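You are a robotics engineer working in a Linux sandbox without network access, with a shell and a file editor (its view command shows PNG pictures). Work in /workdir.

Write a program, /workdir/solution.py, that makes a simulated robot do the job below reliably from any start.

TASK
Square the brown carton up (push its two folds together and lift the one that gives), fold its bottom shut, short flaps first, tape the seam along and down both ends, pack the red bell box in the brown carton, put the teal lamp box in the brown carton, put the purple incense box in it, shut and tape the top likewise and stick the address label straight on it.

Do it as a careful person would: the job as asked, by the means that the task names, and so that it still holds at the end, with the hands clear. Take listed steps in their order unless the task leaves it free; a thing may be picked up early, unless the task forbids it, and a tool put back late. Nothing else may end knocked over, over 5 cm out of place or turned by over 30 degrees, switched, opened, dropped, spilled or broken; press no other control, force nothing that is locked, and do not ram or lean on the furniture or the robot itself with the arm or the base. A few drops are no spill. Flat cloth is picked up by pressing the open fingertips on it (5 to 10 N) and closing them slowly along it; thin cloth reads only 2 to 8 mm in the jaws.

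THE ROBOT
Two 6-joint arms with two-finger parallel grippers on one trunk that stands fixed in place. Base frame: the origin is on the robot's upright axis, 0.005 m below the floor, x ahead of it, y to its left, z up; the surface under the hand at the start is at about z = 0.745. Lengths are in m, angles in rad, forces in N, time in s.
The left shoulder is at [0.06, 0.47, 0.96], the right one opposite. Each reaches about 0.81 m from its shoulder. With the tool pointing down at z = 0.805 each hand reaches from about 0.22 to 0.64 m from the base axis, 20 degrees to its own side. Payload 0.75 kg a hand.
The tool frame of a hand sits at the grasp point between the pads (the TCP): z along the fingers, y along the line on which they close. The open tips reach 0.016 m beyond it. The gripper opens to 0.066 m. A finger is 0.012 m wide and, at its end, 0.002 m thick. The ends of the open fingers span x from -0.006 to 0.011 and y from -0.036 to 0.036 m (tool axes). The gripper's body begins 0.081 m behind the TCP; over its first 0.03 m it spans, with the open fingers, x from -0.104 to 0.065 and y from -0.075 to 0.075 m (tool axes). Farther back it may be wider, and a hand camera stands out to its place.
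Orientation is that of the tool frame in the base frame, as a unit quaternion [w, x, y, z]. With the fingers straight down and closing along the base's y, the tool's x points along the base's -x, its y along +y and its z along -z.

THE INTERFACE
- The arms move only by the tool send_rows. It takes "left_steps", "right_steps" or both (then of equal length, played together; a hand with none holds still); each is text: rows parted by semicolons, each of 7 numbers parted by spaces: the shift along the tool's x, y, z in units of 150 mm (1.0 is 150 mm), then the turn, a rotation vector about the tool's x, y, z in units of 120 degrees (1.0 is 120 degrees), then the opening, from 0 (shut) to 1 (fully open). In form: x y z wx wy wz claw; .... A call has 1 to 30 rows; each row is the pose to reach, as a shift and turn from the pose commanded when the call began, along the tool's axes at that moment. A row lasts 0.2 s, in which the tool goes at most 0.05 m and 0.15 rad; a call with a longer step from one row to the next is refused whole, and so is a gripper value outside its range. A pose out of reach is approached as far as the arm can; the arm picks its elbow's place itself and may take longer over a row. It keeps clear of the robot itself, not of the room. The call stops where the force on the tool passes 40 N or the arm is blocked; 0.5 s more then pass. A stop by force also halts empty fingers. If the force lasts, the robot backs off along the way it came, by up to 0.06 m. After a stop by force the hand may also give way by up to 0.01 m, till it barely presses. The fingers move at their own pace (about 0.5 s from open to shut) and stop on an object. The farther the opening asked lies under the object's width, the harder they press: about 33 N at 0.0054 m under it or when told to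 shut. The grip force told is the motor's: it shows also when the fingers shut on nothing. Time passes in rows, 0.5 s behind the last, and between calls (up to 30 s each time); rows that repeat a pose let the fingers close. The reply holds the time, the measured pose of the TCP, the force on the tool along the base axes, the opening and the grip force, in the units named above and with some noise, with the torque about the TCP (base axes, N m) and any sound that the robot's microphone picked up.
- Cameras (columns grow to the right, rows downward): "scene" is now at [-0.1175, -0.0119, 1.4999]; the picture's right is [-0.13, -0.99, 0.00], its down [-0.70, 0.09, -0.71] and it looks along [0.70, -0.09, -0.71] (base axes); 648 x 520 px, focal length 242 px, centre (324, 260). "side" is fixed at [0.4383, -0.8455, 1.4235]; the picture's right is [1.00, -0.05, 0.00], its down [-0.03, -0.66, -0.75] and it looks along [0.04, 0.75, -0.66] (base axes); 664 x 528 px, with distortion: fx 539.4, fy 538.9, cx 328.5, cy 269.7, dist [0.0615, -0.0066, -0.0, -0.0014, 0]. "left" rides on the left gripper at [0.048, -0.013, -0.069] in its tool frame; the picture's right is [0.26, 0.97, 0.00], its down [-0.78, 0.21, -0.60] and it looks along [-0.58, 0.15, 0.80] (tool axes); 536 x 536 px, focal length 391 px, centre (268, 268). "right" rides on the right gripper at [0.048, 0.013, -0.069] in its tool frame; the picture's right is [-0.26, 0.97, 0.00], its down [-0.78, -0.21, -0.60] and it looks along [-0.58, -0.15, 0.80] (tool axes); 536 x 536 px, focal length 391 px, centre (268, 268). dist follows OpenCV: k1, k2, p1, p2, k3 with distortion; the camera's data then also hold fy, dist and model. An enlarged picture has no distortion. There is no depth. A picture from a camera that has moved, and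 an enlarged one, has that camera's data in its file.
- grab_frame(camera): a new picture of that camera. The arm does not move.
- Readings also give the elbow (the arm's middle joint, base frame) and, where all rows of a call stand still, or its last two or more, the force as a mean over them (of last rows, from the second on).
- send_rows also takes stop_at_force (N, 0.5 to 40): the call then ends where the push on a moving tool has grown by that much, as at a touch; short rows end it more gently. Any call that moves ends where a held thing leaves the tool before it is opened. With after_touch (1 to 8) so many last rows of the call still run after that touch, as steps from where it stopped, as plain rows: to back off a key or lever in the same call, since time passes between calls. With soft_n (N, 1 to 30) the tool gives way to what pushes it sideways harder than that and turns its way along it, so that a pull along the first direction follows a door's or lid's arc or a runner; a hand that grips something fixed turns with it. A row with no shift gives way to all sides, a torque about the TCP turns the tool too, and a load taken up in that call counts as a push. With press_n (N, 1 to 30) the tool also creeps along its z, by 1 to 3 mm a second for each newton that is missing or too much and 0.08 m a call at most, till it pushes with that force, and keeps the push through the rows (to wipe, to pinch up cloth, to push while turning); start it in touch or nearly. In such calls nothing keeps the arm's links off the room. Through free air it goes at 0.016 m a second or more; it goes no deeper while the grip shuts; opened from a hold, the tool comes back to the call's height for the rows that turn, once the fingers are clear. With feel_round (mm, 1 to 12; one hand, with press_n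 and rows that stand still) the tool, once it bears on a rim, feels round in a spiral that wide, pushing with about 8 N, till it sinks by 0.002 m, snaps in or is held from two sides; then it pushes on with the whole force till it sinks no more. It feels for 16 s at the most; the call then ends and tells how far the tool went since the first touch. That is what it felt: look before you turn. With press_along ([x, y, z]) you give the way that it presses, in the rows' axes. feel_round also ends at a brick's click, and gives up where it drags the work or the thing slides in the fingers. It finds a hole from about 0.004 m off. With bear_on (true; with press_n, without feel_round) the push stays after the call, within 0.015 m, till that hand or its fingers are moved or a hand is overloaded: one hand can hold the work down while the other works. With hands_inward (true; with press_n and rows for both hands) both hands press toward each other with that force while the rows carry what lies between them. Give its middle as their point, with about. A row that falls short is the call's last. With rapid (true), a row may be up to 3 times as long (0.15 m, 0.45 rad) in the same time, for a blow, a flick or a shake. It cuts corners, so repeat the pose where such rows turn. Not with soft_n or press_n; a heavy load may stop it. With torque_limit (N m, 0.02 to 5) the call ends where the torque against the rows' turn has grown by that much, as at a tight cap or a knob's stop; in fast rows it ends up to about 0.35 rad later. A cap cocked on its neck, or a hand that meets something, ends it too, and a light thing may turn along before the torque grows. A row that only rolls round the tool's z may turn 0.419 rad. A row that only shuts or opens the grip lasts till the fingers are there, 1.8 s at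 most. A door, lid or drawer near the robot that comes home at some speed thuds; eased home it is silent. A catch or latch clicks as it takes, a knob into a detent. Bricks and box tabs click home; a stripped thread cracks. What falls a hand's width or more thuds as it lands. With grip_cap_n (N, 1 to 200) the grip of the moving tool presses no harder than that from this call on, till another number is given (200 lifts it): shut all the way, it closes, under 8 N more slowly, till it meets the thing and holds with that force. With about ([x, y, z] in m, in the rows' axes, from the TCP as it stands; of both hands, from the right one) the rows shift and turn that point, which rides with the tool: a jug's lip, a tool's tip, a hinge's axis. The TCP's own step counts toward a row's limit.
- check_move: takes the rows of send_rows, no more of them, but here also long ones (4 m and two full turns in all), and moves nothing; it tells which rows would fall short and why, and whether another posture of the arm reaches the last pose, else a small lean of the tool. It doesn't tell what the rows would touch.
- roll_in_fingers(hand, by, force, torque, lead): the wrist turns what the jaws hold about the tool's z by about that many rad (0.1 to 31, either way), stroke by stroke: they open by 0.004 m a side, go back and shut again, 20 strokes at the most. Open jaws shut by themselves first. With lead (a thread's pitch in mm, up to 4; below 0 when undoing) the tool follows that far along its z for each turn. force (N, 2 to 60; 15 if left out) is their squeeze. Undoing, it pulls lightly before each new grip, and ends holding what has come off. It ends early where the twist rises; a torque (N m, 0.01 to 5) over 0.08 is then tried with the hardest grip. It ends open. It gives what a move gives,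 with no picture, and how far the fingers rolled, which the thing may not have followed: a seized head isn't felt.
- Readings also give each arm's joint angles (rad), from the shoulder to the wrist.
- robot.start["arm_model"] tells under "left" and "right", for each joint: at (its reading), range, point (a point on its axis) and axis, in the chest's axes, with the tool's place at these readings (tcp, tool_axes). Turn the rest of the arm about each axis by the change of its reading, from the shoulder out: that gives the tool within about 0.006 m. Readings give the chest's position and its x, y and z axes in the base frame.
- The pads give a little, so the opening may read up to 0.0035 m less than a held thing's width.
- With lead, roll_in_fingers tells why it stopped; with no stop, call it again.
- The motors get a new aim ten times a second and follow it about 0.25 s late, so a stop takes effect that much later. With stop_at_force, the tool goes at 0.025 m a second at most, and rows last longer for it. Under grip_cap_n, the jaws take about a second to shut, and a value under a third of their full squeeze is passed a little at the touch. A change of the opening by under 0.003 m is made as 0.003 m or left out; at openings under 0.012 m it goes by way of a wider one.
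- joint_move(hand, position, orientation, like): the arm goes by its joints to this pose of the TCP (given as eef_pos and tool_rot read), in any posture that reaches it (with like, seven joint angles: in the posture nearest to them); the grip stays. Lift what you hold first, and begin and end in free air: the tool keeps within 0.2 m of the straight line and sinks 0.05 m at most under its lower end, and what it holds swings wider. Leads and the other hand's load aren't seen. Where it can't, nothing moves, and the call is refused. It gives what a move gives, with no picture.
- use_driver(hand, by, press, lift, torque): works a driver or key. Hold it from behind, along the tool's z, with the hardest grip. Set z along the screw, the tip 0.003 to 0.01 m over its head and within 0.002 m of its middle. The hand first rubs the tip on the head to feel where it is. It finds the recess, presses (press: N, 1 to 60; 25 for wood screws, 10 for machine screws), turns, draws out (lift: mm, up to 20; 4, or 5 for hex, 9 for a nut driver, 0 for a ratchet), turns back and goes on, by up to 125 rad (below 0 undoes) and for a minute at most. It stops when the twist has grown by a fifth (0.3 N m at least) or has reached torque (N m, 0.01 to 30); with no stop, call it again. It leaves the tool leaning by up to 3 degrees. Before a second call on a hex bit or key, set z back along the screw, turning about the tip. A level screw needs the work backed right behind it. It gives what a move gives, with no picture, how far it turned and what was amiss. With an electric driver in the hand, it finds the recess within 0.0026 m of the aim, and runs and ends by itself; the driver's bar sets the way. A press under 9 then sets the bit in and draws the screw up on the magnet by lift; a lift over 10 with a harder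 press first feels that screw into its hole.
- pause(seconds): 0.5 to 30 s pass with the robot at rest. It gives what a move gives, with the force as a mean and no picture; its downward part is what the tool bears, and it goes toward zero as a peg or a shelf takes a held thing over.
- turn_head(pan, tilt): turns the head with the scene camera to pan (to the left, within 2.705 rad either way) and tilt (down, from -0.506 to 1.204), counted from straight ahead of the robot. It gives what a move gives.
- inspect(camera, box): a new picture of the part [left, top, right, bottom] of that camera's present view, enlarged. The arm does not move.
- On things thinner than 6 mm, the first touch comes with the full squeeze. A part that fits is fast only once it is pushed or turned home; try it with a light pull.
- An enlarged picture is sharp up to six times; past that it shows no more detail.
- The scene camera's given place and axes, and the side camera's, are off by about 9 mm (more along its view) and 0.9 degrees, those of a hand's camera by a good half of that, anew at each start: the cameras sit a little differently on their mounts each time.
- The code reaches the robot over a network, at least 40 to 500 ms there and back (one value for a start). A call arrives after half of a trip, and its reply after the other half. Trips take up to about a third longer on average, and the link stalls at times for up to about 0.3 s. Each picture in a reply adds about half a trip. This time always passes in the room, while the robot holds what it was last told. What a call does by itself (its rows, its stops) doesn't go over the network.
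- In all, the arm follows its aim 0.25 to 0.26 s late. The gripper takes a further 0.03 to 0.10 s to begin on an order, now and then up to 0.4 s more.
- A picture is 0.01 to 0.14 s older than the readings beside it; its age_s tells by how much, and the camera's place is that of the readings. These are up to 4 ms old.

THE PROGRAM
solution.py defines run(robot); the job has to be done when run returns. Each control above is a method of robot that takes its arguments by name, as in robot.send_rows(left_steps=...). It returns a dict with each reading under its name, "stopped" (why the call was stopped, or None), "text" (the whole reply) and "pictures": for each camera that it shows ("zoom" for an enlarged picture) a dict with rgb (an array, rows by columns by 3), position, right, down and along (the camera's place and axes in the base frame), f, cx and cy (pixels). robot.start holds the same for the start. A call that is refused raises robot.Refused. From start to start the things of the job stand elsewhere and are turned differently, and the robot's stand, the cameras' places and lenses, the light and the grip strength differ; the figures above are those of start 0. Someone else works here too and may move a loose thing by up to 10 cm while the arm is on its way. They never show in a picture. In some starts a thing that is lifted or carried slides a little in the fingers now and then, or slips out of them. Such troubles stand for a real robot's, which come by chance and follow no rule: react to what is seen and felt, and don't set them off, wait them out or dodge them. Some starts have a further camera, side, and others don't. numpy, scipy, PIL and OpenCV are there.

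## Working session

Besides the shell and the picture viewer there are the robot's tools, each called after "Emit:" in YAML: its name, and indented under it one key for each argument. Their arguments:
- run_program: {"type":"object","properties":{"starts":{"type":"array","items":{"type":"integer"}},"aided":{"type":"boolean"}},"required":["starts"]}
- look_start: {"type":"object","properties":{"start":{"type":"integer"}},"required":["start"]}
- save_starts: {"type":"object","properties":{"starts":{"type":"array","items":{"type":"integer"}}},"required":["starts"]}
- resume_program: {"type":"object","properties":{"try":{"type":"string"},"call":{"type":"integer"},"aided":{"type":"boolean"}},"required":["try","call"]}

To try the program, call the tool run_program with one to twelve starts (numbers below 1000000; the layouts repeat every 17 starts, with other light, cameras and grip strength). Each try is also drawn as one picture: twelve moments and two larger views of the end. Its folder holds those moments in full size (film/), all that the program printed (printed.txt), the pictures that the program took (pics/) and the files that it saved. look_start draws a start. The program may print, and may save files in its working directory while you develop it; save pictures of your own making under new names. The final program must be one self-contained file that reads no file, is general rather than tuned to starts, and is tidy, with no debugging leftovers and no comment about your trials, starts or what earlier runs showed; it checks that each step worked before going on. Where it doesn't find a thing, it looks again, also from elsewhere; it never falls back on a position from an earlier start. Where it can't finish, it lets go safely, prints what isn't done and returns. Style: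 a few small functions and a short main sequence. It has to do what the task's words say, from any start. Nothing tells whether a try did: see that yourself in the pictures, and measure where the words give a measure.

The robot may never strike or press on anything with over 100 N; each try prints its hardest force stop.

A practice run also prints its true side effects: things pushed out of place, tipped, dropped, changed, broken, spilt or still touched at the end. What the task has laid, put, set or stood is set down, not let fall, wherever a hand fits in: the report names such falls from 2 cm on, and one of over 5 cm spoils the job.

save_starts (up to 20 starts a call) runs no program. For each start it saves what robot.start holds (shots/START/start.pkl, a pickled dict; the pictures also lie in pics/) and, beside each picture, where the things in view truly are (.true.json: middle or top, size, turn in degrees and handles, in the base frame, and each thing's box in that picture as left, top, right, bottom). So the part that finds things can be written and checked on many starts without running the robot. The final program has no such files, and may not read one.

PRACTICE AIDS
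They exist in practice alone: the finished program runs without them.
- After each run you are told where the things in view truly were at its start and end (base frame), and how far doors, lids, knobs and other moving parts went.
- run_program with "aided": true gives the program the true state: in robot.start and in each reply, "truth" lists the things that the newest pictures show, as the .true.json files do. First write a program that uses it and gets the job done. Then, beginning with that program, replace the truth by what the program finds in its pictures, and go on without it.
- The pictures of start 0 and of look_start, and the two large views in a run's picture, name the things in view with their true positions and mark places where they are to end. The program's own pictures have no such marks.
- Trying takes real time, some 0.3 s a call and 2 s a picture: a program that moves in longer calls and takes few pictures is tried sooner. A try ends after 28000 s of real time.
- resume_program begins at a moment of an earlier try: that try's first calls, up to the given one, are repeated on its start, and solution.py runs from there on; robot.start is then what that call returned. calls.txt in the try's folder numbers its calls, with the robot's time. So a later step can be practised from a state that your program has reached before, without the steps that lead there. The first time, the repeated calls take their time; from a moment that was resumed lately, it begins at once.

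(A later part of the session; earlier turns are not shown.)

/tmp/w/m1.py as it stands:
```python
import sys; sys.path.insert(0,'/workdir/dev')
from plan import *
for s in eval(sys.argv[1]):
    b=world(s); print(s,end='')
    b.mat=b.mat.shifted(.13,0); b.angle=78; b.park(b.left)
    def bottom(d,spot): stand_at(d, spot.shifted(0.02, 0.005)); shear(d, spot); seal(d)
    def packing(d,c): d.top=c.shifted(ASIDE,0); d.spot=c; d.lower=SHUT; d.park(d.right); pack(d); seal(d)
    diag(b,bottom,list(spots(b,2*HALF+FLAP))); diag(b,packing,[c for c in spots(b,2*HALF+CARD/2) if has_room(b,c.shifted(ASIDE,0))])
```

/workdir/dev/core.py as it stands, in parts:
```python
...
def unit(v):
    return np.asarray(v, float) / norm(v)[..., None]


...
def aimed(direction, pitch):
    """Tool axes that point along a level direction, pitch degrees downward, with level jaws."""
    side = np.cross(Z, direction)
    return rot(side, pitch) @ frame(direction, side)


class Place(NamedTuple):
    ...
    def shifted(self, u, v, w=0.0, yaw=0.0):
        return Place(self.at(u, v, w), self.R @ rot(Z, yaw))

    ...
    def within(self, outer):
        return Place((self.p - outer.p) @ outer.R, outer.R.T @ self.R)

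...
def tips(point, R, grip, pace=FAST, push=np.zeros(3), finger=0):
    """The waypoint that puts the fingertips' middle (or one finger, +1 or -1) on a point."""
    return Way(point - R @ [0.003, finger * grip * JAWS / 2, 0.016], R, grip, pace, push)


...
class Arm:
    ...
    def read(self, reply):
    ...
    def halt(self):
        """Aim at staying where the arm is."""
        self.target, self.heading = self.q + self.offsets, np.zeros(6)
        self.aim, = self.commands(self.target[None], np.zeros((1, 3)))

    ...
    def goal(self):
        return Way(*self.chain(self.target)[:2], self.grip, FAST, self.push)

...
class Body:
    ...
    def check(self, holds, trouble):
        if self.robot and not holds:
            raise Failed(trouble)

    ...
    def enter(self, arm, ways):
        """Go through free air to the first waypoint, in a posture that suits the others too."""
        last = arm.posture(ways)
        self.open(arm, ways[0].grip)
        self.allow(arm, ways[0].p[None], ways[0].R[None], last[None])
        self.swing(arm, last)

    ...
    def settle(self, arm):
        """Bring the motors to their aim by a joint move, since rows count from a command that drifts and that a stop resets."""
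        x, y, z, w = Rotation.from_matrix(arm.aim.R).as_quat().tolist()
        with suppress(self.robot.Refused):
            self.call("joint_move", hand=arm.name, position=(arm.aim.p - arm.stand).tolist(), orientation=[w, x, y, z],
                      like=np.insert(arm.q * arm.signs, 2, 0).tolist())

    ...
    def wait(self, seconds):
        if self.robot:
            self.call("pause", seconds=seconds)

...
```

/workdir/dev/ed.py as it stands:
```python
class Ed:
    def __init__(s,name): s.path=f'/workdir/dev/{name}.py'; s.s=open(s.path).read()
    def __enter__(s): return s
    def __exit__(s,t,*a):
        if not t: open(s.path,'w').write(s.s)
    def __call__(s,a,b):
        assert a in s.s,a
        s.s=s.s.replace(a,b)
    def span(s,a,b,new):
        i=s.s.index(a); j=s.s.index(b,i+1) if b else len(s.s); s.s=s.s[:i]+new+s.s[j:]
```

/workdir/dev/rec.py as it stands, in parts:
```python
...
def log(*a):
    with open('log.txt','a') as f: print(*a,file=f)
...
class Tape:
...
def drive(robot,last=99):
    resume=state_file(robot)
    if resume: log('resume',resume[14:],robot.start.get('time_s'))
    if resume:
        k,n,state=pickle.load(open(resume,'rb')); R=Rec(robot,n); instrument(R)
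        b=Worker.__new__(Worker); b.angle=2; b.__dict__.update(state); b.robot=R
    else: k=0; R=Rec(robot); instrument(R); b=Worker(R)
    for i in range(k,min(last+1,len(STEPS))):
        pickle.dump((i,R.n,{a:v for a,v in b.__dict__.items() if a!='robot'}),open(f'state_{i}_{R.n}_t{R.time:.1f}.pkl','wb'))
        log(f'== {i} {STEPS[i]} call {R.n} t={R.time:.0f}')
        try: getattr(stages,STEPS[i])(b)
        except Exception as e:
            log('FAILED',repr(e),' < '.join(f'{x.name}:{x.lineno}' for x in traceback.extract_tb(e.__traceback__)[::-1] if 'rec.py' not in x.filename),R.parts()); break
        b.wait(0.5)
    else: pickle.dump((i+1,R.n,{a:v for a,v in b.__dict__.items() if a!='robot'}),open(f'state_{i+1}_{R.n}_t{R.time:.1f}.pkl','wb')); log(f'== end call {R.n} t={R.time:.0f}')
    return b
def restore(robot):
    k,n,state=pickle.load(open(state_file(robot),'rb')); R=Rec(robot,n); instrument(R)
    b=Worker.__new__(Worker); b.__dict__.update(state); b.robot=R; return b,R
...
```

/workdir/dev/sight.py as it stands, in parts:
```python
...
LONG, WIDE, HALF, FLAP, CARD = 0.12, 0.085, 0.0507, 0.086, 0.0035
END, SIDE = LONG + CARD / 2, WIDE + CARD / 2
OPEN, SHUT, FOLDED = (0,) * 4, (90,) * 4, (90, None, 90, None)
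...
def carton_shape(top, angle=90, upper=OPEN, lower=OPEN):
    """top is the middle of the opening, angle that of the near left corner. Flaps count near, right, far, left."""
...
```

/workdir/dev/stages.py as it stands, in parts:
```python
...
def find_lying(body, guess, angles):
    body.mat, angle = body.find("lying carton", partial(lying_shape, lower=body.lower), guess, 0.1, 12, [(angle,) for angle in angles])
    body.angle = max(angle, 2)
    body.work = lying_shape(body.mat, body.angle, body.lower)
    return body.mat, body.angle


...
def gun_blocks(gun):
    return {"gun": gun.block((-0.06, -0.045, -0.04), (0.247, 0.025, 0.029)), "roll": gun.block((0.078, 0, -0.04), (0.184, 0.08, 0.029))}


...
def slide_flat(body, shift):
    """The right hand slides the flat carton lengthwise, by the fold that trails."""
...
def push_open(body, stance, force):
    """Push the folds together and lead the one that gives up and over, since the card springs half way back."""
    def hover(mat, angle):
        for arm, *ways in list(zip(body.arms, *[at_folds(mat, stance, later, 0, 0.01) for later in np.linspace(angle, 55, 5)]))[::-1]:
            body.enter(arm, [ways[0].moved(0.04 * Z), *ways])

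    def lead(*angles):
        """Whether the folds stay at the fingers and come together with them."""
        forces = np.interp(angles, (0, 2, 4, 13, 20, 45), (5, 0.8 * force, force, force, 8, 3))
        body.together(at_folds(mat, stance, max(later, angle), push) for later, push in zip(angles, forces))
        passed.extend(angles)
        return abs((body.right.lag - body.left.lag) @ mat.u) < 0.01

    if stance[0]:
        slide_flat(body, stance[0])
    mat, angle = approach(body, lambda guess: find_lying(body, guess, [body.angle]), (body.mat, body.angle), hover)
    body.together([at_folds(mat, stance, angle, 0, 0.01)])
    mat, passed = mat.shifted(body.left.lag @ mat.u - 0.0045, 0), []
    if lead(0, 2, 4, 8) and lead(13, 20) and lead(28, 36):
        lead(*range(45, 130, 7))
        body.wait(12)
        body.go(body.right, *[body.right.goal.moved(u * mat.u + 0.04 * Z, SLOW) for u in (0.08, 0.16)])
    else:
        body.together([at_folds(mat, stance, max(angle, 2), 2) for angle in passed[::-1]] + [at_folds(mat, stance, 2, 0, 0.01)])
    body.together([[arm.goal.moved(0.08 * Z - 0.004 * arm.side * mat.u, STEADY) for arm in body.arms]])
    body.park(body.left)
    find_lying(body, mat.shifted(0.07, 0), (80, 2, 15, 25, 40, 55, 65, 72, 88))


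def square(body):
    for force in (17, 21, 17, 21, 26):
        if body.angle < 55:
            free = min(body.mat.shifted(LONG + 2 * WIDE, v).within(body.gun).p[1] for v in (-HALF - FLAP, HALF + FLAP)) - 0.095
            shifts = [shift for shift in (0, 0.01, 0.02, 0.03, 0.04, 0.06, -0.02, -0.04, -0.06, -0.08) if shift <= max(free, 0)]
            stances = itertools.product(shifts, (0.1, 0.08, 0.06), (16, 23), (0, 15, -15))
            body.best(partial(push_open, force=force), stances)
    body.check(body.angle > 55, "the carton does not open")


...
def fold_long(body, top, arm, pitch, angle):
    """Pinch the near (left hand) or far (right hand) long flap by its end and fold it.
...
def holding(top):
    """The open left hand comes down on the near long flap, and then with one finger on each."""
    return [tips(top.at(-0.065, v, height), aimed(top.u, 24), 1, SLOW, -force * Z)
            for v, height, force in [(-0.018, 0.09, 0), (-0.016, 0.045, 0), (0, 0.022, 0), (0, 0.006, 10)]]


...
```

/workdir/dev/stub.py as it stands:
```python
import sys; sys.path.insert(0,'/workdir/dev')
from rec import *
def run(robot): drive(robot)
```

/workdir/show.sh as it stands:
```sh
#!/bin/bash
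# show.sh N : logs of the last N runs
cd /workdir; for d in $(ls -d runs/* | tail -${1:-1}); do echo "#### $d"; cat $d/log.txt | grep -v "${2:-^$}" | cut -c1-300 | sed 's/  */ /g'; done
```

View /workdir/pics/m.png

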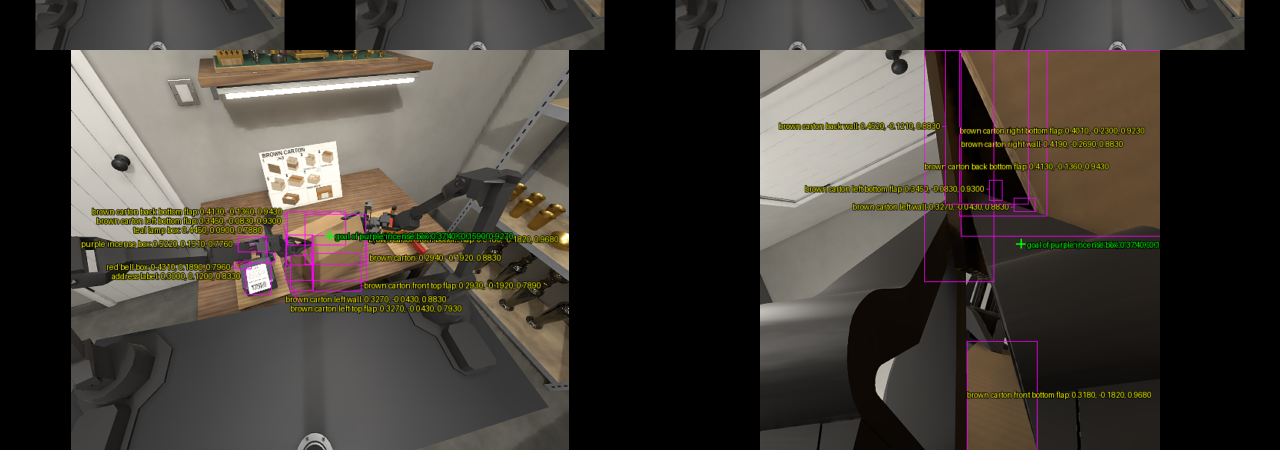

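```bash
cd /workdir; cat > solution.py <<'E'
import sys; sys.path.insert(0,'/workdir/dev')
from rec import *
def run(robot):
    b,R=restore(robot)
    for a in b.arms: a.read(robot.start); a.grip=0; a.halt(); b.settle(a)
    top=b.top.shifted(0,-.002); L,Rt=b.left,b.right
    def on(arm,angle,along=0,pitch=None,out=.095):
        fold=rot(-arm.side*top.u,angle); pitch=18 if arm is L else 46
        return tips(top.at(along-arm.side*out,-arm.side*SIDE)+fold@(.062*Z),fold@aimed(arm.side*top.u,pitch),0,SLOW)
    def st(tag):
        T=R.truth; g=lambda k:T['brown carton '+k]['now']
        log(tag,'near',g('front bottom flap'),'far',g('back bottom flap'),'l',g('left bottom flap'),'r',g('right bottom flap'),'wall',g('left wall'),f'w{L.width*1000:.0f}',(L.force@top.R).round(),(Rt.force@top.R).round())
    def sweep(along,angles):
        for a in angles:
            b.go(L,on(L,a,along)); st(f'a{a} s{along}')
            if L.width>.006: break
        b.go(L,on(L,25,along))
    st('start'); sweep(0,range(15,80,9))
    b.go(Rt,on(Rt,87)); st('far87'); sweep(0,range(42,80,9))
    sweep(.006,range(42,80,9)); sweep(-.006,range(42,80,9))
E
```

```text
(no output)
```

Emit:
resume_program:
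  try: "088_start34"
  call: 184
  aided: true

```text
start 34: the program crashed; ended at 525 s after 2 calls; force stops 0; side effects: carton back bottom is still touched; carton front bottom is still touched; carton right bottom is still touched; picture: runs/089_start34/film.png
truly, at the start (base frame, m): brown carton middle [0.411, -0.132, 0.748], turned -82.0 degrees; red bell box middle [0.431, 0.189, 0.796], turned -82.0 degrees; brown carton inside top [0.367, -0.138, 0.835], turned -82.0 degrees; teal lamp box middle [0.445, 0.09, 0.788], turned -82.0 degrees; purple incense box middle [0.522, 0.151, 0.776], turned -82.0 degrees; address label middle [0.3, 0.12, 0.833], turned -82.0 degrees; label feeder middle [0.325, 0.124, 0.796], turned -82.0 degrees; order board middle [0.394, 0.133, 0.752], turned -82.0 degrees; brown carton front bottom flap middle [0.318, -0.145, 0.748], turned to 0.0 degrees (shut 90.0, open 0.0); brown carton left bottom flap middle [0.317, -0.11, 0.755], turned to 0.0 degrees (shut 90.0, open 0.0); brown carton left wall middle [0.406, -0.097, 0.755], turned to 2.0 degrees (shut 90.0, open 0.0); brown carton back bottom flap middle [0.342, -0.313, 0.758], turned to 0.0 degrees (shut 90.0, open 0.0); brown carton back wall middle [0.435, -0.3, 0.758], turned to 178.0 degrees (shut 90.0, open 0.0); brown carton front top flap middle [0.504, -0.119, 0.748], turned to 0.0 degrees (shut 90.0, open 0.0); brown carton left top flap middle [0.495, -0.085, 0.755], turned to 0.0 degrees (shut 90.0, open 0.0); brown carton back top flap middle [0.528, -0.287, 0.758], turned to 0.0 degrees (shut 90.0, open 0.0)
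truly, at the end (base frame, m): brown carton middle [0.284, -0.176, 0.883], turned -68.0 degrees; red bell box middle [0.431, 0.189, 0.796], turned -82.0 degrees; brown carton inside top [0.365, -0.143, 0.927], turned -68.0 degrees; teal lamp box middle [0.445, 0.09, 0.788], turned -82.0 degrees; purple incense box middle [0.522, 0.151, 0.776], turned -82.0 degrees; address label middle [0.3, 0.12, 0.833], turned -82.0 degrees; brown carton right bottom flap middle [0.397, -0.218, 0.928], turned to 92.3 degrees (shut 90.0, open 0.0); brown carton right wall middle [0.412, -0.258, 0.883], turned to 88.2 degrees (shut 90.0, open 0.0); brown carton back bottom flap middle [0.408, -0.131, 0.943], turned to 77.3 degrees (shut 90.0, open 0.0); brown carton front bottom flap middle [0.285, -0.176, 0.977], turned to 0.1 degrees (shut 90.0, open 0.0); brown carton left bottom flap middle [0.335, -0.073, 0.931], turned to 88.6 degrees (shut 90.0, open 0.0); brown carton back wall middle [0.447, -0.115, 0.883], turned to 91.8 degrees (shut 90.0, open 0.0); brown carton left wall middle [0.32, -0.033, 0.883], turned to 88.2 degrees (shut 90.0, open 0.0); brown carton back top flap middle [0.446, -0.115, 0.789], turned to 1.4 degrees (shut 90.0, open 0.0); brown carton front top flap middle [0.284, -0.176, 0.789], turned to 0.1 degrees (shut 90.0, open 0.0); brown carton left top flap middle [0.32, -0.033, 0.793], turned to 0.0 degrees (shut 90.0, open 0.0)
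truly, parts that move: brown carton front bottom flap turns from 90 (shut) to 0 (open) degrees: 0 at the start, -0.2 to 0.7 on the way, 0.1 at the end; brown carton left bottom flap turns from 90 (shut) to 0 (open) degrees: 0 at the start, 0 to 108.4 on the way, 88.6 at the end; brown carton left wall turns from 90 (shut) to 0 (open) degrees: 2 at the start, 2 to 135 on the way, 88.2 at the end; brown carton back bottom flap turns from 90 (shut) to 0 (open) degrees: 0 at the start, -0.3 to 77.3 on the way, 77.3 at the end; brown carton back wall turns from 90 (shut) to 0 (open) degrees: 178 at the start, 45 to 178 on the way, 91.8 at the end; brown carton front top flap turns from 90 (shut) to 0 (open) degrees: 0 at the start, 0 to 1.2 on the way, 0.1 at the end; brown carton left top flap turns from 90 (shut) to 0 (open) degrees: 0 at the start, 0 to 0 on the way, 0 at the end; brown carton back top flap turns from 90 (shut) to 0 (open) degrees: 0 at the start, 0 to 1.9 on the way, 1.4 at the end
Traceback (most recent call last):
  File "solution.py", line 18, in run
    st('start'); sweep(0,range(15,80,9))
    ~~^^^^^^^^^
  File "solution.py", line 12, in st
    log(tag,'near',g('front bottom flap'),'far',g('back bottom flap'),'l',g('left bottom flap'),'r',g('right bottom flap'),'wall',g('left wall'),f'w{L.width*1000:.0f}',(L.force@top.R).round(),(Rt.force@top.R).round())
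                                                                                                    ~^^^^^^^^^^^^^^^^^^^^^
  File "solution.py", line 11, in <lambda>
    T=R.truth; g=lambda k:T['brown carton '+k]['now']
                          ~^^^^^^^^^^^^^^^^^^^
KeyError: 'brown carton right bottom flap'
```

```bash
cd /workdir; ./show.sh 1
```

```text
#### runs/089_start34cat: runs/089_start34/log.txt: No such file or directory
```

```bash
cd /workdir; sed -i "s/    st('start');/    b.zoom(b.work,.05); st('start');/; s/T\['brown carton '+k\]\['now'\]/T.get('brown carton '+k,{}).get('now')/" solution.py
```

```text
(no output)
```

Emit:
resume_program:
  try: "088_start34"
  call: 184
  aided: true

```text
start 34: the program crashed; ended at 563 s after 26 calls; force stops 0; side effects: carton back bottom is still touched; carton front bottom is still touched; carton right bottom is still touched; picture: runs/090_start34/film.png
truly, at the start (base frame, m): brown carton middle [0.411, -0.132, 0.748], turned -82.0 degrees; red bell box middle [0.431, 0.189, 0.796], turned -82.0 degrees; brown carton inside top [0.367, -0.138, 0.835], turned -82.0 degrees; teal lamp box middle [0.445, 0.09, 0.788], turned -82.0 degrees; purple incense box middle [0.522, 0.151, 0.776], turned -82.0 degrees; address label middle [0.3, 0.12, 0.833], turned -82.0 degrees; label feeder middle [0.325, 0.124, 0.796], turned -82.0 degrees; order board middle [0.394, 0.133, 0.752], turned -82.0 degrees; brown carton front bottom flap middle [0.318, -0.145, 0.748], turned to 0.0 degrees (shut 90.0, open 0.0); brown carton left bottom flap middle [0.317, -0.11, 0.755], turned to 0.0 degrees (shut 90.0, open 0.0); brown carton left wall middle [0.406, -0.097, 0.755], turned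 to 2.0 degrees (shut 90.0, open 0.0); brown carton back bottom flap middle [0.342, -0.313, 0.758], turned to 0.0 degrees (shut 90.0, open 0.0); brown carton back wall middle [0.435, -0.3, 0.758], turned to 178.0 degrees (shut 90.0, open 0.0); brown carton front top flap middle [0.504, -0.119, 0.748], turned to 0.0 degrees (shut 90.0, open 0.0); brown carton left top flap middle [0.495, -0.085, 0.755], turned to 0.0 degrees (shut 90.0, open 0.0); brown carton back top flap middle [0.528, -0.287, 0.758], turned to 0.0 degrees (shut 90.0, open 0.0)
truly, at the end (base frame, m): brown carton middle [0.294, -0.169, 0.884], turned -71.0 degrees; red bell box middle [0.431, 0.189, 0.796], turned -82.0 degrees; brown carton inside top [0.375, -0.142, 0.931], turned -71.0 degrees; teal lamp box middle [0.445, 0.09, 0.788], turned -82.0 degrees; purple incense box middle [0.522, 0.151, 0.776], turned -82.0 degrees; address label middle [0.3, 0.12, 0.833], turned -82.0 degrees; brown carton right bottom flap middle [0.403, -0.219, 0.93], turned to 92.9 degrees (shut 90.0, open 0.0); brown carton left bottom flap middle [0.349, -0.071, 0.935], turned to 89.1 degrees (shut 90.0, open 0.0); brown carton right wall middle [0.416, -0.26, 0.885], turned to 87.7 degrees (shut 90.0, open 0.0); brown carton left wall middle [0.338, -0.029, 0.888], turned to 87.7 degrees (shut 90.0, open 0.0); brown carton front bottom flap middle [0.328, -0.158, 0.956], turned to 61.9 degrees (shut 90.0, open 0.0); brown carton back bottom flap middle [0.419, -0.134, 0.951], turned to 73.9 degrees (shut 90.0, open 0.0); brown carton back wall middle [0.46, -0.12, 0.89], turned to 92.3 degrees (shut 90.0, open 0.0); brown carton right top flap middle [0.419, -0.258, 0.795], turned to -0.0 degrees (shut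 90.0, open 0.0); brown carton left top flap middle [0.341, -0.027, 0.798], turned to 0.0 degrees (shut 90.0, open 0.0); brown carton back top flap middle [0.462, -0.118, 0.796], turned to 1.4 degrees (shut 90.0, open 0.0)
truly, parts that move: brown carton front bottom flap turns from 90 (shut) to 0 (open) degrees: 0 at the start, 0 to 61.9 on the way, 61.9 at the end; brown carton left bottom flap turns from 90 (shut) to 0 (open) degrees: 0 at the start, 0 to 89.1 on the way, 89.1 at the end; brown carton left wall turns from 90 (shut) to 0 (open) degrees: 2 at the start, 2 to 88.3 on the way, 87.7 at the end; brown carton back bottom flap turns from 90 (shut) to 0 (open) degrees: 0 at the start, 0 to 78.1 on the way, 73.9 at the end; brown carton back wall turns from 90 (shut) to 0 (open) degrees: 178 at the start, 91.7 to 178 on the way, 92.3 at the end; brown carton front top flap turns from 90 (shut) to 0 (open) degrees: 0 at the start, 0 to 0.2 on the way, 0.2 at the end; brown carton left top flap turns from 90 (shut) to 0 (open) degrees: 0 at the start, 0 to 0 on the way, 0 at the end; brown carton back top flap turns from 90 (shut) to 0 (open) degrees: 0 at the start, 0 to 3 on the way, 1.4 at the end
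Traceback (most recent call last):
  File "solution.py", line 20, in run
    sweep(.006,range(42,80,9)); sweep(-.006,range(42,80,9))
    ~~~~~^^^^^^^^^^^^^^^^^^^^^
  File "solution.py", line 15, in sweep
    b.go(L,on(L,a,along)); st(f'a{a} s{along}')
    ~~~~^^^^^^^^^^^^^^^^^
  File "/workdir/dev/core.py", line 416, in go
    self.move({arm: ways})
    ~~~~~~~~~^^^^^^^^^^^^^
  File "/workdir/dev/core.py", line 413, in move
    self.follow(parts)
    ~~~~~~~~~~~^^^^^^^
  File "/workdir/dev/core.py", line 429, in follow
    self.send(commands)
    ~~~~~~~~~^^^^^^^^^^
  File "/workdir/dev/core.py", line 458, in send
    self.recover([] if "grip_cap_n" in options or friction and stops < 4 else commands)
    ~~~~~~~~~~~~^^^^^^^^^^^^^^^^^^^^^^^^^^^^^^^^^^^^^^^^^^^^^^^^^^^^^^^^^^^^^^^^^^^^^^^
  File "/workdir/dev/core.py", line 466, in recover
    self.check(not blocked, "a hand was stopped on its way")
    ~~~~~~~~~~^^^^^^^^^^^^^^^^^^^^^^^^^^^^^^^^^^^^^^^^^^^^^^
  File "/workdir/dev/core.py", line 288, in check
    raise Failed(trouble)
core.Failed: a hand was stopped on its way
```

```bash
cd /workdir; ./show.sh 1
```

```text
#### runs/090_start34
start near 0.1 far 77.3 l 88.6 r 92.3 wall 88.2 w2 [ 6. -1. -2.] [-1. 0. 0.]
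a15 s0 near 11.7 far 77.6 l 88.5 r 92.3 wall 87.7 w2 [ 9. -3. 1.] [ 0. -1. -0.]
a24 s0 near 20.2 far 77.6 l 88.6 r 92.3 wall 87.8 w3 [-1. -2. 5.] [-0. -1. -0.]
a33 s0 near 29.1 far 77.6 l 88.6 r 92.3 wall 87.7 w3 [ 2. -3. 5.] [-1. -1. -0.]
a42 s0 near 38.4 far 77.6 l 88.6 r 92.3 wall 87.8 w3 [ 1. -3. 7.] [-0. -1. -0.]
a51 s0 near 47.9 far 77.6 l 88.8 r 92.3 wall 87.8 w2 [-1. 0. 7.] [ 1. -1. 0.]
a60 s0 near 57.2 far 77.7 l 89.0 r 92.3 wall 87.7 w2 [-1. -0. 7.] [-0. -1. 1.]
a69 s0 near 57.6 far 77.8 l 89.0 r 92.3 wall 87.7 w4 [-8. -5. 12.] [-1. -1. 1.]
a78 s0 near 58.4 far 78.1 l 89.0 r 92.3 wall 87.7 w8 [-14. -5. 15.] [ 2. -0. 0.]
far87 near 29.2 far 75.3 l 88.5 r 92.4 wall 87.7 w2 [ 2. 3. -4.] [ 6. -3. 36.]
a42 s0 near 45.7 far 75.1 l 88.8 r 92.5 wall 87.7 w2 [ 1. -0. 3.] [ 1. -1. 38.]
a51 s0 near 54.6 far 75.1 l 88.9 r 92.5 wall 87.7 w2 [-3. 2. 7.] [ 4. -1. 36.]
a60 s0 near 57.6 far 75.0 l 89.0 r 92.5 wall 87.7 w4 [-3. -0. 9.] [ 1. -1. 36.]
a69 s0 near 59.0 far 74.8 l 89.0 r 92.6 wall 87.6 w6 [-10. -2. 15.] [ 3. 3. 34.]
a78 s0 near 60.3 far 74.6 l 89.1 r 92.6 wall 87.7 w10 [-18. -4. 16.] [ 1. 3. 33.]
a42 s0.006 near 44.7 far 74.4 l 88.8 r 92.7 wall 87.7 w2 [-21. 1. 5.] [11. -1. 32.]
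a51 s0.006 near 53.7 far 74.4 l 88.9 r 92.7 wall 87.7 w2 [-16. 0. 6.] [11. -2. 32.]
a60 s0.006 near 57.4 far 74.4 l 89.0 r 92.8 wall 87.7 w3 [-15. 1. 10.] [ 9. -0. 33.]
a69 s0.006 near 57.9 far 74.3 l 89.0 r 92.8 wall 87.7 w6 [-20. -2. 14.] [ 5. 2. 32.]
[172] : stopped in row 3 (right hand): the arm was blocked; the commanded pose is now the measured one
[174] : stopped (right hand): the arm was blocked; the commanded pose is now the measured one stopped (right hand): the arm was blocked; the commanded pose is now the measured one
```

```bash
cd /workdir; python3 dev/fk.py 073_start3 3 165 200 | grep "fbf=[3-8]" | head -4 | cut -c1-150;  python3 dev/fk.py 083_start3 9 375 410 | grep "[fb]tf=[3-8][0-9].*[fb]tf=[3-8][0-9]" | head -4 | sed 's/ [bflr]bf=90//g'| cut -c1-150; python3 dev/fk.py 088_start38 3 178 187 | cut -c1-150; python3 dev/fk.py 085_start0 3 170 200 | grep "fbf=[3-8]" | head -3| cut -c1-150; python3 - <<'E'
import sys; sys.path.insert(0,'/workdir/dev')
from rec import *
T=Tape('090_start34')
for i in (9,10,11): r=T.all[i][2]; print(r['left_joint angles'],r['left_elbow'],r['left_wrist_force'],r['left_ft_torque'])
for t in T.all[11][2]['truth']:
    if 'carton' in t['name']: print({k:v for k,v in t.items() if k not in('box','shut','open')})
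E
```

```text
177 send l[-96 -31  29] w6 F[-13  -6  13] r[94 26 13] w2 F[1 4 6] bbf=78 fbf=63 lbf=89 lw=88 rbf=90
178 paus l[-96 -31  29] w6 F[-11  -4  12] r[94 26 13] w2 F[2 4 7] bbf=78 fbf=63 lbf=89 lw=88 rbf=90
179 send l[-97 -41  45] w2 F[11  5 -1] r[94 24 13] w3 F[-1  3  6] bbf=78 fbf=44 lbf=89 lw=88 rbf=90
180 send l[-97 -44  46] w34 F[10  5 -6] r[94 24 13] w3 F[-1  3  6] bbf=78 fbf=36 lbf=89 lw=88 rbf=90
390 send l[-94 -35  35] w6 F[-15  -7  14] r[95 25 13] w2 F[1 4 5] btf=56 ftf=78 ltf=89 lw=88 rtf=90
391 paus l[-94 -35  35] w6 F[-12  -6  14] r[96 25 13] w2 F[2 3 6] btf=56 ftf=78 ltf=89 lw=88 rtf=90
392 send l[-95 -48  48] w3 F[18  6 -3] r[95 25 13] w2 F[-2  4  6] btf=39 ftf=78 ltf=89 lw=88 rtf=90
393 send l[-96 -48  47] w33 F[12  4 -7] r[95 25 13] w2 F[0 4 5] btf=31 ftf=78 ltf=89 lw=88 rtf=90
178 send l[-94 -89  63] w3 F[-11   0   1] r[96 22 14] w3 F[-1  4  5] bbf=78 btf=2 lbf=89 lw=88 rbf=90
179 send l[-94 -88  63] w3 F[-12   0  -1] r[96 22 14] w3 F[-1  3  6] bbf=78 btf=2 lbf=89 lw=88 rbf=90
180 send l[-90 -37  40] w12 F[-15  -6  18] r[92 21 14] w3 F[4 3 7] bbf=78 btf=2 fbf=53 lbf=89 lw=90 rbf=90
181 send l[-90 -50  50] w3 F[11  4 -1] r[93 21 15] w3 F[3 2 9] bbf=77 fbf=36 lbf=89 lw=90 rbf=90
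182 send l[-89 -39  39] w4 F[-18  -4   8] r[92 21 15] w3 F[6 2 7] bbf=77 fbf=51 lbf=89 lw=91 rbf=90
183 send l[-88 -41  40] w13 F[-16  -8  17] r[92 22 15] w3 F[6 3 5] bbf=77 btf=2 fbf=52 lbf=89 lw=91 rbf=90
184 send l[-89 -50  49] w3 F[11  5 -7] r[91 21 15] w3 F[3 1 8] bbf=77 fbf=36 lbf=89 lw=91 rbf=90
185 send l[-87 -41  40] w5 F[-17  -4  10] r[91 21 15] w3 F[5 2 7] bbf=77 fbf=48 lbf=89 lw=92 rbf=91
186 send l[-86 -44  42] w15 F[-22  -8  20] r[90 22 15] w2 F[7 4 5] bbf=77 btf=2 fbf=49 lbf=89 lw=92 rbf=91
187 send l[-87 -52  49] w3 F[11  6 -7] r[90 21 16] w3 F[5 0 9] bbf=77 fbf=34 lbf=89 lw=92 rbf=92
197 send l[-92 -45  52] w16 F[-7 -7 25] r[95 25 13] w2 F[-3  4  5] bbf=79 btf=6 fbf=41 lbf=89 lw=89 rbf=101
198 paus l[-92 -43  51] w16 F[-5 -5 22] r[96 25 13] w2 F[0 3 6] bbf=78 btf=7 fbf=43 lbf=89 lw=88 rbf=100
199 send l[-92 -44  52] w3 F[-5  5 -2] r[96 26 14] w3 F[ 3 -1  7] bbf=78 btf=6 fbf=40 lbf=89 lw=88 rbf=99
[0.984, 0.419, 0.0, 1.923, -0.747, -0.749, 1.494] [0.1582, 0.323, 1.2098] [-0.7, 1.2, 6.9] [0.45, -0.3, 0.08]
[0.969, 0.452, 0.0, 1.923, -0.735, -0.843, 1.588] [0.164, 0.318, 1.204] [-7.3, 5.5, 12.0] [0.93, -0.64, 0.23]
[0.955, 0.492, 0.0, 1.913, -0.714, -0.937, 1.681] [0.1722, 0.3118, 1.1961] [-9.6, 11.5, 15.0] [1.53, -0.97, 0.33]
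{'name': 'brown carton', 'centre': [0.286, -0.172, 0.883], 'size': [0.24, 0.101, 0.004], 'yaw': -69.0, 'tilt': 90, 'foot_top_z': [0.832, 0.933]}
{'name': 'brown carton inside', 'top': [0.367, -0.142, 0.927], 'size': [0.228, 0.158], 'yaw': -69.0}
{'name': 'brown carton right bottom flap', 'centre': [0.398, -0.218, 0.928], 'handles': [[0.361, -0.193, 0.926]], 'moves': 'turns', 'axis': [-0.95, -0.32, 0.0], 'pivot': [0.411, -0.259, 0.929], 'now': 92.3, 'shut_open': [90.0, 0.0]}
{'name': 'brown carton left bottom flap', 'centre': [0.339, -0.072, 0.93], 'handles': [[0.376, -0.096, 0.931]], 'moves': 'turns', 'axis': [0.95, 0.32, 0.0], 'pivot': [0.326, -0.031, 0.929], 'now': 89.0, 'shut_open': [90.0, 0.0]}
{'name': 'brown carton right wall', 'centre': [0.412, -0.259, 0.883], 'moves': 'turns', 'axis': [0.0, 0.0, 1.0], 'pivot': [0.33, -0.284, 0.883], 'now': 87.7, 'shut_open': [90.0, 0.0]}
{'name': 'brown carton left wall', 'centre': [0.326, -0.031, 0.883], 'moves': 'turns', 'axis': [0.0, 0.0, 1.0], 'pivot': [0.407, -0.005, 0.882], 'now': 87.7, 'shut_open': [90.0, 0.0]}
{'name': 'brown carton back bottom flap', 'centre': [0.411, -0.132, 0.942], 'handles': [[0.393, -0.18, 0.949]], 'moves': 'turns', 'axis': [0.35, -0.94, 0.0], 'pivot': [0.451, -0.117, 0.933], 'now': 78.1, 'shut_open': [90.0, 0.0]}
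{'name': 'brown carton front bottom flap', 'centre': [0.321, -0.159, 0.956], 'handles': [[0.334, -0.112, 0.974]], 'moves': 'turns', 'axis': [-0.35, 0.94, 0.0], 'pivot': [0.286, -0.172, 0.933], 'now': 58.4, 'shut_open': [90.0, 0.0]}
{'name': 'brown carton back wall', 'centre': [0.451, -0.117, 0.883], 'moves': 'turns', 'axis': [0.0, 0.0, 1.0], 'pivot': [0.491, -0.23, 0.883], 'now': 92.3, 'shut_open': [90.0, 0.0]}
{'name': 'brown carton right top flap', 'centre': [0.411, -0.259, 0.793], 'handles': [[0.411, -0.259, 0.758]], 'moves': 'turns', 'axis': [0.95, 0.32, 0.0], 'pivot': [0.411, -0.259, 0.836], 'now': -0.0, 'shut_open': [90.0, 0.0]}
{'name': 'brown carton left top flap', 'centre': [0.326, -0.031, 0.793], 'handles': [[0.326, -0.031, 0.758]], 'moves': 'turns', 'axis': [-0.95, -0.32, 0.0], 'pivot': [0.326, -0.031, 0.836], 'now': 0.0, 'shut_open': [90.0, 0.0]}
{'name': 'brown carton back top flap', 'centre': [0.449, -0.118, 0.789], 'handles': [[0.447, -0.119, 0.754]], 'moves': 'turns', 'axis': [-0.35, 0.94, 0.0], 'pivot': [0.451, -0.117, 0.832], 'now': 3.0, 'shut_open': [90.0, 0.0]}
```

```bash
cd /workdir; grep -h "chose <lambda>" runs/085_start0/log.txt runs/087_start27/log.txt
python3 - <<'E'
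import sys; sys.path.insert(0,'/workdir/dev')
from ed import Ed
with Ed('stages') as e:
    e.span("def fold_long","def holding",'''def fold_long(body, top, arm, pitch, angle):
    """Pinch the near (left hand) or far (right hand) long flap by its end and fold it."""
    def on_flap(angle, grip, out=0.099):
        fold = rot(-arm.side * top.u, angle)
        return tips(top.at(-arm.side * out, -arm.side * SIDE) + fold @ (0.06 * Z), fold @ aimed(arm.side * top.u, pitch), grip, SLOW)

    ways = [on_flap(0, 0.5, 0.15), on_flap(0, 0.5), *[on_flap(part, 0) for part in np.linspace(0, angle, 5)]]
    body.enter(arm, ways)
    body.go(arm, *ways)
    body.check(arm.width > 0.0012, "a long flap is not in the hand")
    return on_flap


''')
    e("[(-0.018, 0.09, 0), (-0.016, 0.045, 0), (0, 0.022, 0), (0, 0.006, 10)]","[(-0.03, 0.1, 0), (-0.028, 0.06, 0), (-0.013, 0.05, 0), (-0.002, 0.036, 0), (0, 0.006, 10)]")
    e("(38, 30, 46, 54)","(34, 28, 40, 45)")
    e.span("    angle = 70 if low else 78","    ways = holding(top)",'''    on_near = fold_long(body, top, left, 20, 58)
    body.wait(12)
    body.go(left, on_near(45, 0), on_near(33, 0), on_near(33, 0.5, 0.15))
    body.work = carton_shape(top, 90, (33, 90, 80, 90), body.lower)
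''')
    e("left, right, low = body.left, body.right, body.lower == SHUT","left, right = body.arms")
    e("body.go(left, *ways[:3])","body.go(left, *ways[:-1])")
    e("body.go(left, ways[3])","body.go(left, ways[-1])")
    e.span("def slide_flat","def at_folds",'''def slide_flat(body, goal):
    """The right hand presses its open fingertips on the flat carton and slides it to a goal."""
    ways = [tips(mat.at(WIDE, 0, height), aimed(-mat.u, 85), 1, SLOW, -force * Z)
            for mat, height, force in [(body.mat, 0.05, 0), (body.mat, 0.008, 6), (goal, 0.008, 6), (goal, 0.05, 0)]]
    body.enter(body.right, ways)
    body.go(body.right, *ways)
    find_lying(body, goal, [body.angle])


''')
    e("(0, 2, 4, 13, 20, 45), (5, 0.8 * force, force, force, 8, 3)","(0, 2, 4, 20, 36, 60), (5, 0.8 * force, force, force, 12, 3)")
E
OMP_NUM_THREADS=1 python3 /tmp/w/m1.py "[0,1,2,3,5,6,7,9]" > /tmp/w/a.txt & OMP_NUM_THREADS=1 python3 /tmp/w/m1.py "[4,8,10,11,12,13,14,16]" > /tmp/w/b.txt; wait; cat /tmp/w/a.txt /tmp/w/b.txt | sed 's/  */ /g' | cut -c1-120
cat > solution.py <<'E'
import sys; sys.path.insert(0,'/workdir/dev')
from rec import *
def run(robot):
    b,R=restore(robot)
    try:
        for d in [(.02,0,0,0),(0,-.03,0,0),(0,0,0,8),(-.02,0,0,-8)]:
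            log(d); slide_flat(b,b.mat.shifted(WIDE,0).shifted(*d).shifted(-WIDE,0))
    except Exception: log(traceback.format_exc())
E
```

```text
   chose <lambda> 54 room 14 cpu 0
   chose <lambda> 38 room 12 cpu 0
0 bottom 1/1 0s [ 0.27 -0.065] az-68 fold_long:281r q4 14; fold_long:282r q4 14; roll:389r arm 14
 packing 6/60 32s [ 0.32 -0.04] az-64 pass_on:513l feeder 4
1 bottom 2/5 1s [ 0.295 -0.065] az-68 fold_long:281r q4 12; fold_long:282r q4 12
 packing 16/51 30s [ 0.32 -0.01] az-72 pass_on:513l feeder 4
2 bottom 1/60 5s [ 0.27 -0.09] az-68 fold_long:281r q4 0; fold_long:282r q4 0
 packing 10/60 22s [ 0.32 -0.09] az-68 pass_on:513l feeder 4
3 bottom 6/30 4s [ 0.32 -0.065] az-72 fold_long:281r q4 15; fold_long:282r q4 15; shear:184l far 15
 packing 17/51 30s [ 0.32 -0.01] az-72 pass_on:513l feeder 4
5 bottom 1/1 0s [ 0.27 -0.065] az-68 hover:347r q5 13; lift_gun:351r q5 13; lift_gun:353r q5 13
 packing 5/38 21s [ 0.295 -0.01 ] az-64 pass_on:513l feeder 4
6 bottom 2/4 1s [ 0.27 -0.065] az-72 shear:184l far 12; shear:185l far 12
 packing 8/35 17s [ 0.295 -0.04 ] az-68 pass_on:513l feeder 4
7 bottom 2/6 1s [ 0.27 -0.09] az-68 roll:389r arm 14; stand_up:162r far 14
 packing 6/44 21s [ 0.295 -0.065] az-72 pass_on:513l feeder 4
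9 bottom 3/45 5s [ 0.295 -0.065] az-72 shear:184l far 4; shear:185l far 4
 packing 6/45 21s [ 0.32 -0.04] az-72 pass_on:513l feeder 4; pass_on:513l q1 5; roll:389r arm 5
4 bottom 1/1 0s [ 0.27 -0.065] az-68 fold_long:281r q4 12; fold_long:282r q4 12
 packing 14/57 28s [ 0.32 -0.01] az-68 pass_on:513l feeder 4; fold_long:281r far 5; fold_long:282r far 5
8 bottom 3/6 1s [ 0.27 -0.09] az-68 fold_long:281r q4 13; fold_long:282r q4 13
 packing 13/57 28s [ 0.32 -0.065] az-72 pass_on:513l feeder 4
10 bottom 1/1 0s [ 0.27 -0.065] az-68 fold_long:281r q4 12; fold_long:282r q4 12
 packing 17/57 30s [ 0.32 -0.01] az-68 pass_on:513l feeder 4; fold_short:258l far 5; tape_left_end:413l q1 5
11 bottom 16/45 6s [ 0.295 -0.04 ] az-68 hover:347r q5 4; lift_gun:351r q5 4; lift_gun:353r platform 4
 packing 8/36 19s [ 0.295 -0.04 ] az-68 hover:347r q5 4; lift_gun:351r q5 4; lift_gun:353r platform 4
12 bottom 9/48 5s [ 0.27 -0.065] az-72 stand_up:161r platform 5; stand_up:162r platform 5
 packing 2/48 24s [ 0.295 -0.01 ] az-68 pass_on:513l feeder 4
13 bottom 11/54 4s [ 0.27 -0.065] az-64 fold_long:281r q4 11; fold_long:282r q4 11
 packing 4/54 25s [ 0.295 -0.01 ] az-64 pass_on:513l feeder 4
14 bottom 2/4 1s [ 0.27 -0.065] az-72 stand_up:161r platform 13; stand_up:162r platform 13
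 packing 15/45 24s [ 0.32 -0.04] az-72 pass_on:513l feeder 4
16 bottom 7/37 5s [ 0.27 -0.04] az-60 stand_up:162r platform 1; fold_long:281r q4 2; fold_long:282r q4 2
 packing 3/37 17s [ 0.27 -0.01] az-68 roll:389r feeder 3; roll:389r platform 3; pass_on:513l feeder 4
```

Emit:
resume_program:
  try: "088_start36"
  call: 88
  aided: true

```text
start 36: the program ran to its end; ended at 254 s after 16 calls; force stops 0; side effects: none; picture: runs/091_start36/film.png
truly, at the start (base frame, m): brown carton middle [0.491, -0.129, 0.747], turned -85.0 degrees; red bell box middle [0.504, 0.203, 0.794], turned -81.0 degrees; brown carton inside top [0.447, -0.132, 0.833], turned -85.0 degrees; teal lamp box middle [0.521, 0.104, 0.787], turned -81.0 degrees; purple incense box middle [0.596, 0.167, 0.775], turned -81.0 degrees; address label middle [0.374, 0.131, 0.832], turned -81.0 degrees; label feeder middle [0.4, 0.135, 0.794], turned -81.0 degrees; brown carton left bottom flap middle [0.398, -0.101, 0.754], turned to 0.0 degrees (shut 90.0, open 0.0); brown carton front bottom flap middle [0.397, -0.136, 0.747], turned to 0.0 degrees (shut 90.0, open 0.0); order board middle [0.468, 0.146, 0.751], turned -81.0 degrees; brown carton back bottom flap middle [0.411, -0.306, 0.756], turned to 0.0 degrees (shut 90.0, open 0.0); brown carton left wall middle [0.488, -0.094, 0.754], turned to 2.0 degrees (shut 90.0, open 0.0); brown carton right bottom flap middle [0.418, -0.34, 0.75], turned to -0.0 degrees (shut 90.0, open 0.0); brown carton back wall middle [0.505, -0.298, 0.756], turned to 178.0 degrees (shut 90.0, open 0.0); brown carton right wall middle [0.507, -0.333, 0.75], turned to 2.0 degrees (shut 90.0, open 0.0); brown carton left top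 flap middle [0.578, -0.087, 0.754], turned to 0.0 degrees (shut 90.0, open 0.0)
truly, at the end (base frame, m): brown carton middle [0.483, -0.123, 0.747], turned -89.0 degrees; red bell box middle [0.504, 0.203, 0.794], turned -81.0 degrees; brown carton inside top [0.438, -0.124, 0.833], turned -89.0 degrees; teal lamp box middle [0.521, 0.104, 0.787], turned -81.0 degrees; purple incense box middle [0.596, 0.167, 0.775], turned -81.0 degrees; address label middle [0.374, 0.131, 0.832], turned -81.0 degrees; brown carton back wall middle [0.487, -0.293, 0.756], turned to 178.0 degrees (shut 90.0, open 0.0); brown carton left wall middle [0.482, -0.088, 0.754], turned to 2.0 degrees (shut 90.0, open 0.0); brown carton back bottom flap middle [0.394, -0.295, 0.756], turned to 0.0 degrees (shut 90.0, open 0.0); brown carton right wall middle [0.488, -0.328, 0.75], turned to 2.0 degrees (shut 90.0, open 0.0); brown carton front bottom flap middle [0.389, -0.125, 0.747], turned to 0.0 degrees (shut 90.0, open 0.0); brown carton back top flap middle [0.581, -0.29, 0.756], turned to 0.0 degrees (shut 90.0, open 0.0); brown carton front top flap middle [0.577, -0.121, 0.747], turned to 0.0 degrees (shut 90.0, open 0.0); brown carton left bottom flap middle [0.392, -0.09, 0.754], turned to 0.0 degrees (shut 90.0, open 0.0); brown carton left top flap middle [0.572, -0.086, 0.754], turned to 0.0 degrees (shut 90.0, open 0.0); brown carton right bottom flap middle [0.398, -0.33, 0.75], turned to -0.0 degrees (shut 90.0, open 0.0)
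truly, parts that move: brown carton left bottom flap turns from 90 (shut) to 0 (open) degrees: 0 at the start, 0 to 0 on the way, 0 at the end; brown carton front bottom flap turns from 90 (shut) to 0 (open) degrees: 0 at the start, 0 to 0 on the way, 0 at the end; brown carton back bottom flap turns from 90 (shut) to 0 (open) degrees: 0 at the start, 0 to 0 on the way, 0 at the end; brown carton left wall turns from 90 (shut) to 0 (open) degrees: 2 at the start, 2 to 2 on the way, 2 at the end; brown carton right bottom flap turns from 90 (shut) to 0 (open) degrees: -0 at the start, -0 to -0 on the way, -0 at the end; brown carton back wall turns from 90 (shut) to 0 (open) degrees: 178 at the start, 178 to 178 on the way, 178 at the end; brown carton right wall turns from 90 (shut) to 0 (open) degrees: 2 at the start, 2 to 2 on the way, 2 at the end; brown carton left top flap turns from 90 (shut) to 0 (open) degrees: 0 at the start, 0 to 0 on the way, 0 at the end
```

```bash
cd /workdir; ./show.sh 1
```

```text
#### runs/091_start36
(0.02, 0, 0, 0)
[92] lying carton [0.9] moved[-8 2] 0 2.0 err[0 0] -0 0 lw=2
(0, -0.03, 0, 0)
[96] lying carton [0.89] moved[ 1 10] -1 2.0 err[0 0] -0 0 lw=2
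(0, 0, 0, 8)
[100] lying carton [0.88] moved[-1 14] -7 2.0 err[0 0] 0 0 lw=2
(-0.02, 0, 0, -8)
[104] lying carton [0.91] moved[ 1 -3] 5 2.0 err[0 0] 0 0 lw=2
```

```bash
cd /workdir; python3 - <<'E'
import sys; sys.path.insert(0,'/workdir/dev')
from ed import Ed
with Ed('stages') as e:
    e.span("def slide_flat","def at_folds",'''def slide_flat(body, goal):
    """The right hand presses its open fingertips on the flat carton and slides it to a goal."""
    for _ in range(3):
        if abs(goal.within(body.mat).p[0]) > 0.004:
            ways = [tips(mat.at(WIDE, 0, height), aimed(-mat.u, 85), 1, SLOW, 6 * push) for mat, height, push in
                    [(body.mat, 0.05, 0 * Z), (body.mat, 0.008, -Z), (goal, 0.008, unit(goal.p - body.mat.p) - Z), (goal, 0.05, 0 * Z)]]
            body.enter(body.right, ways)
            body.go(body.right, *ways)
            find_lying(body, goal, [2, body.angle])


''')
    e("    if stance[0]:\n        slide_flat(body, stance[0])\n","    slide_flat(body, body.mat.shifted(stance[0], 0))\n")
    e("force, force, 12, 3)","force, force, 14, 3)")
    e("return abs((body.right.lag - body.left.lag) @ mat.u) < 0.01","return -0.006 < (body.right.lag - body.left.lag) @ mat.u < 0.013")
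    e("if lead(0, 2, 4, 8) and lead(13, 20) and lead(28, 36):","if lead(0, 2, 4, 8) and all(map(lead, (14, 20, 28, 36))):")
    e.span("            free = min(body.mat","            stances =",'''            free = min(body.mat.shifted(LONG + 2 * WIDE, v).within(body.gun).p[1] - gap for v, gap in [(-0.137, 0.1), (0, 0.122), (0.137, 0.1)])
            shifts = {min(shift, free): None for shift in (0, 0.01, 0.02, 0.03, 0.045, 0.07, 0.1, -0.02, -0.04, -0.06)}
''')
    e("for force in (17, 21, 17, 21, 26):","for force in (19, 23, 19, 23, 27):")
with Ed('rec') as e:
    e("b.angle=2; b.__dict__.update(state); b.robot=R","b.angle=2; b.__dict__.update(state); b.robot=R; b.blocks.update(gun_blocks(b.gun) if 'gun' in b.blocks and 'roll' not in b.blocks else {})")
E
cp dev/stub.py solution.py
```

```text
(no output)
```

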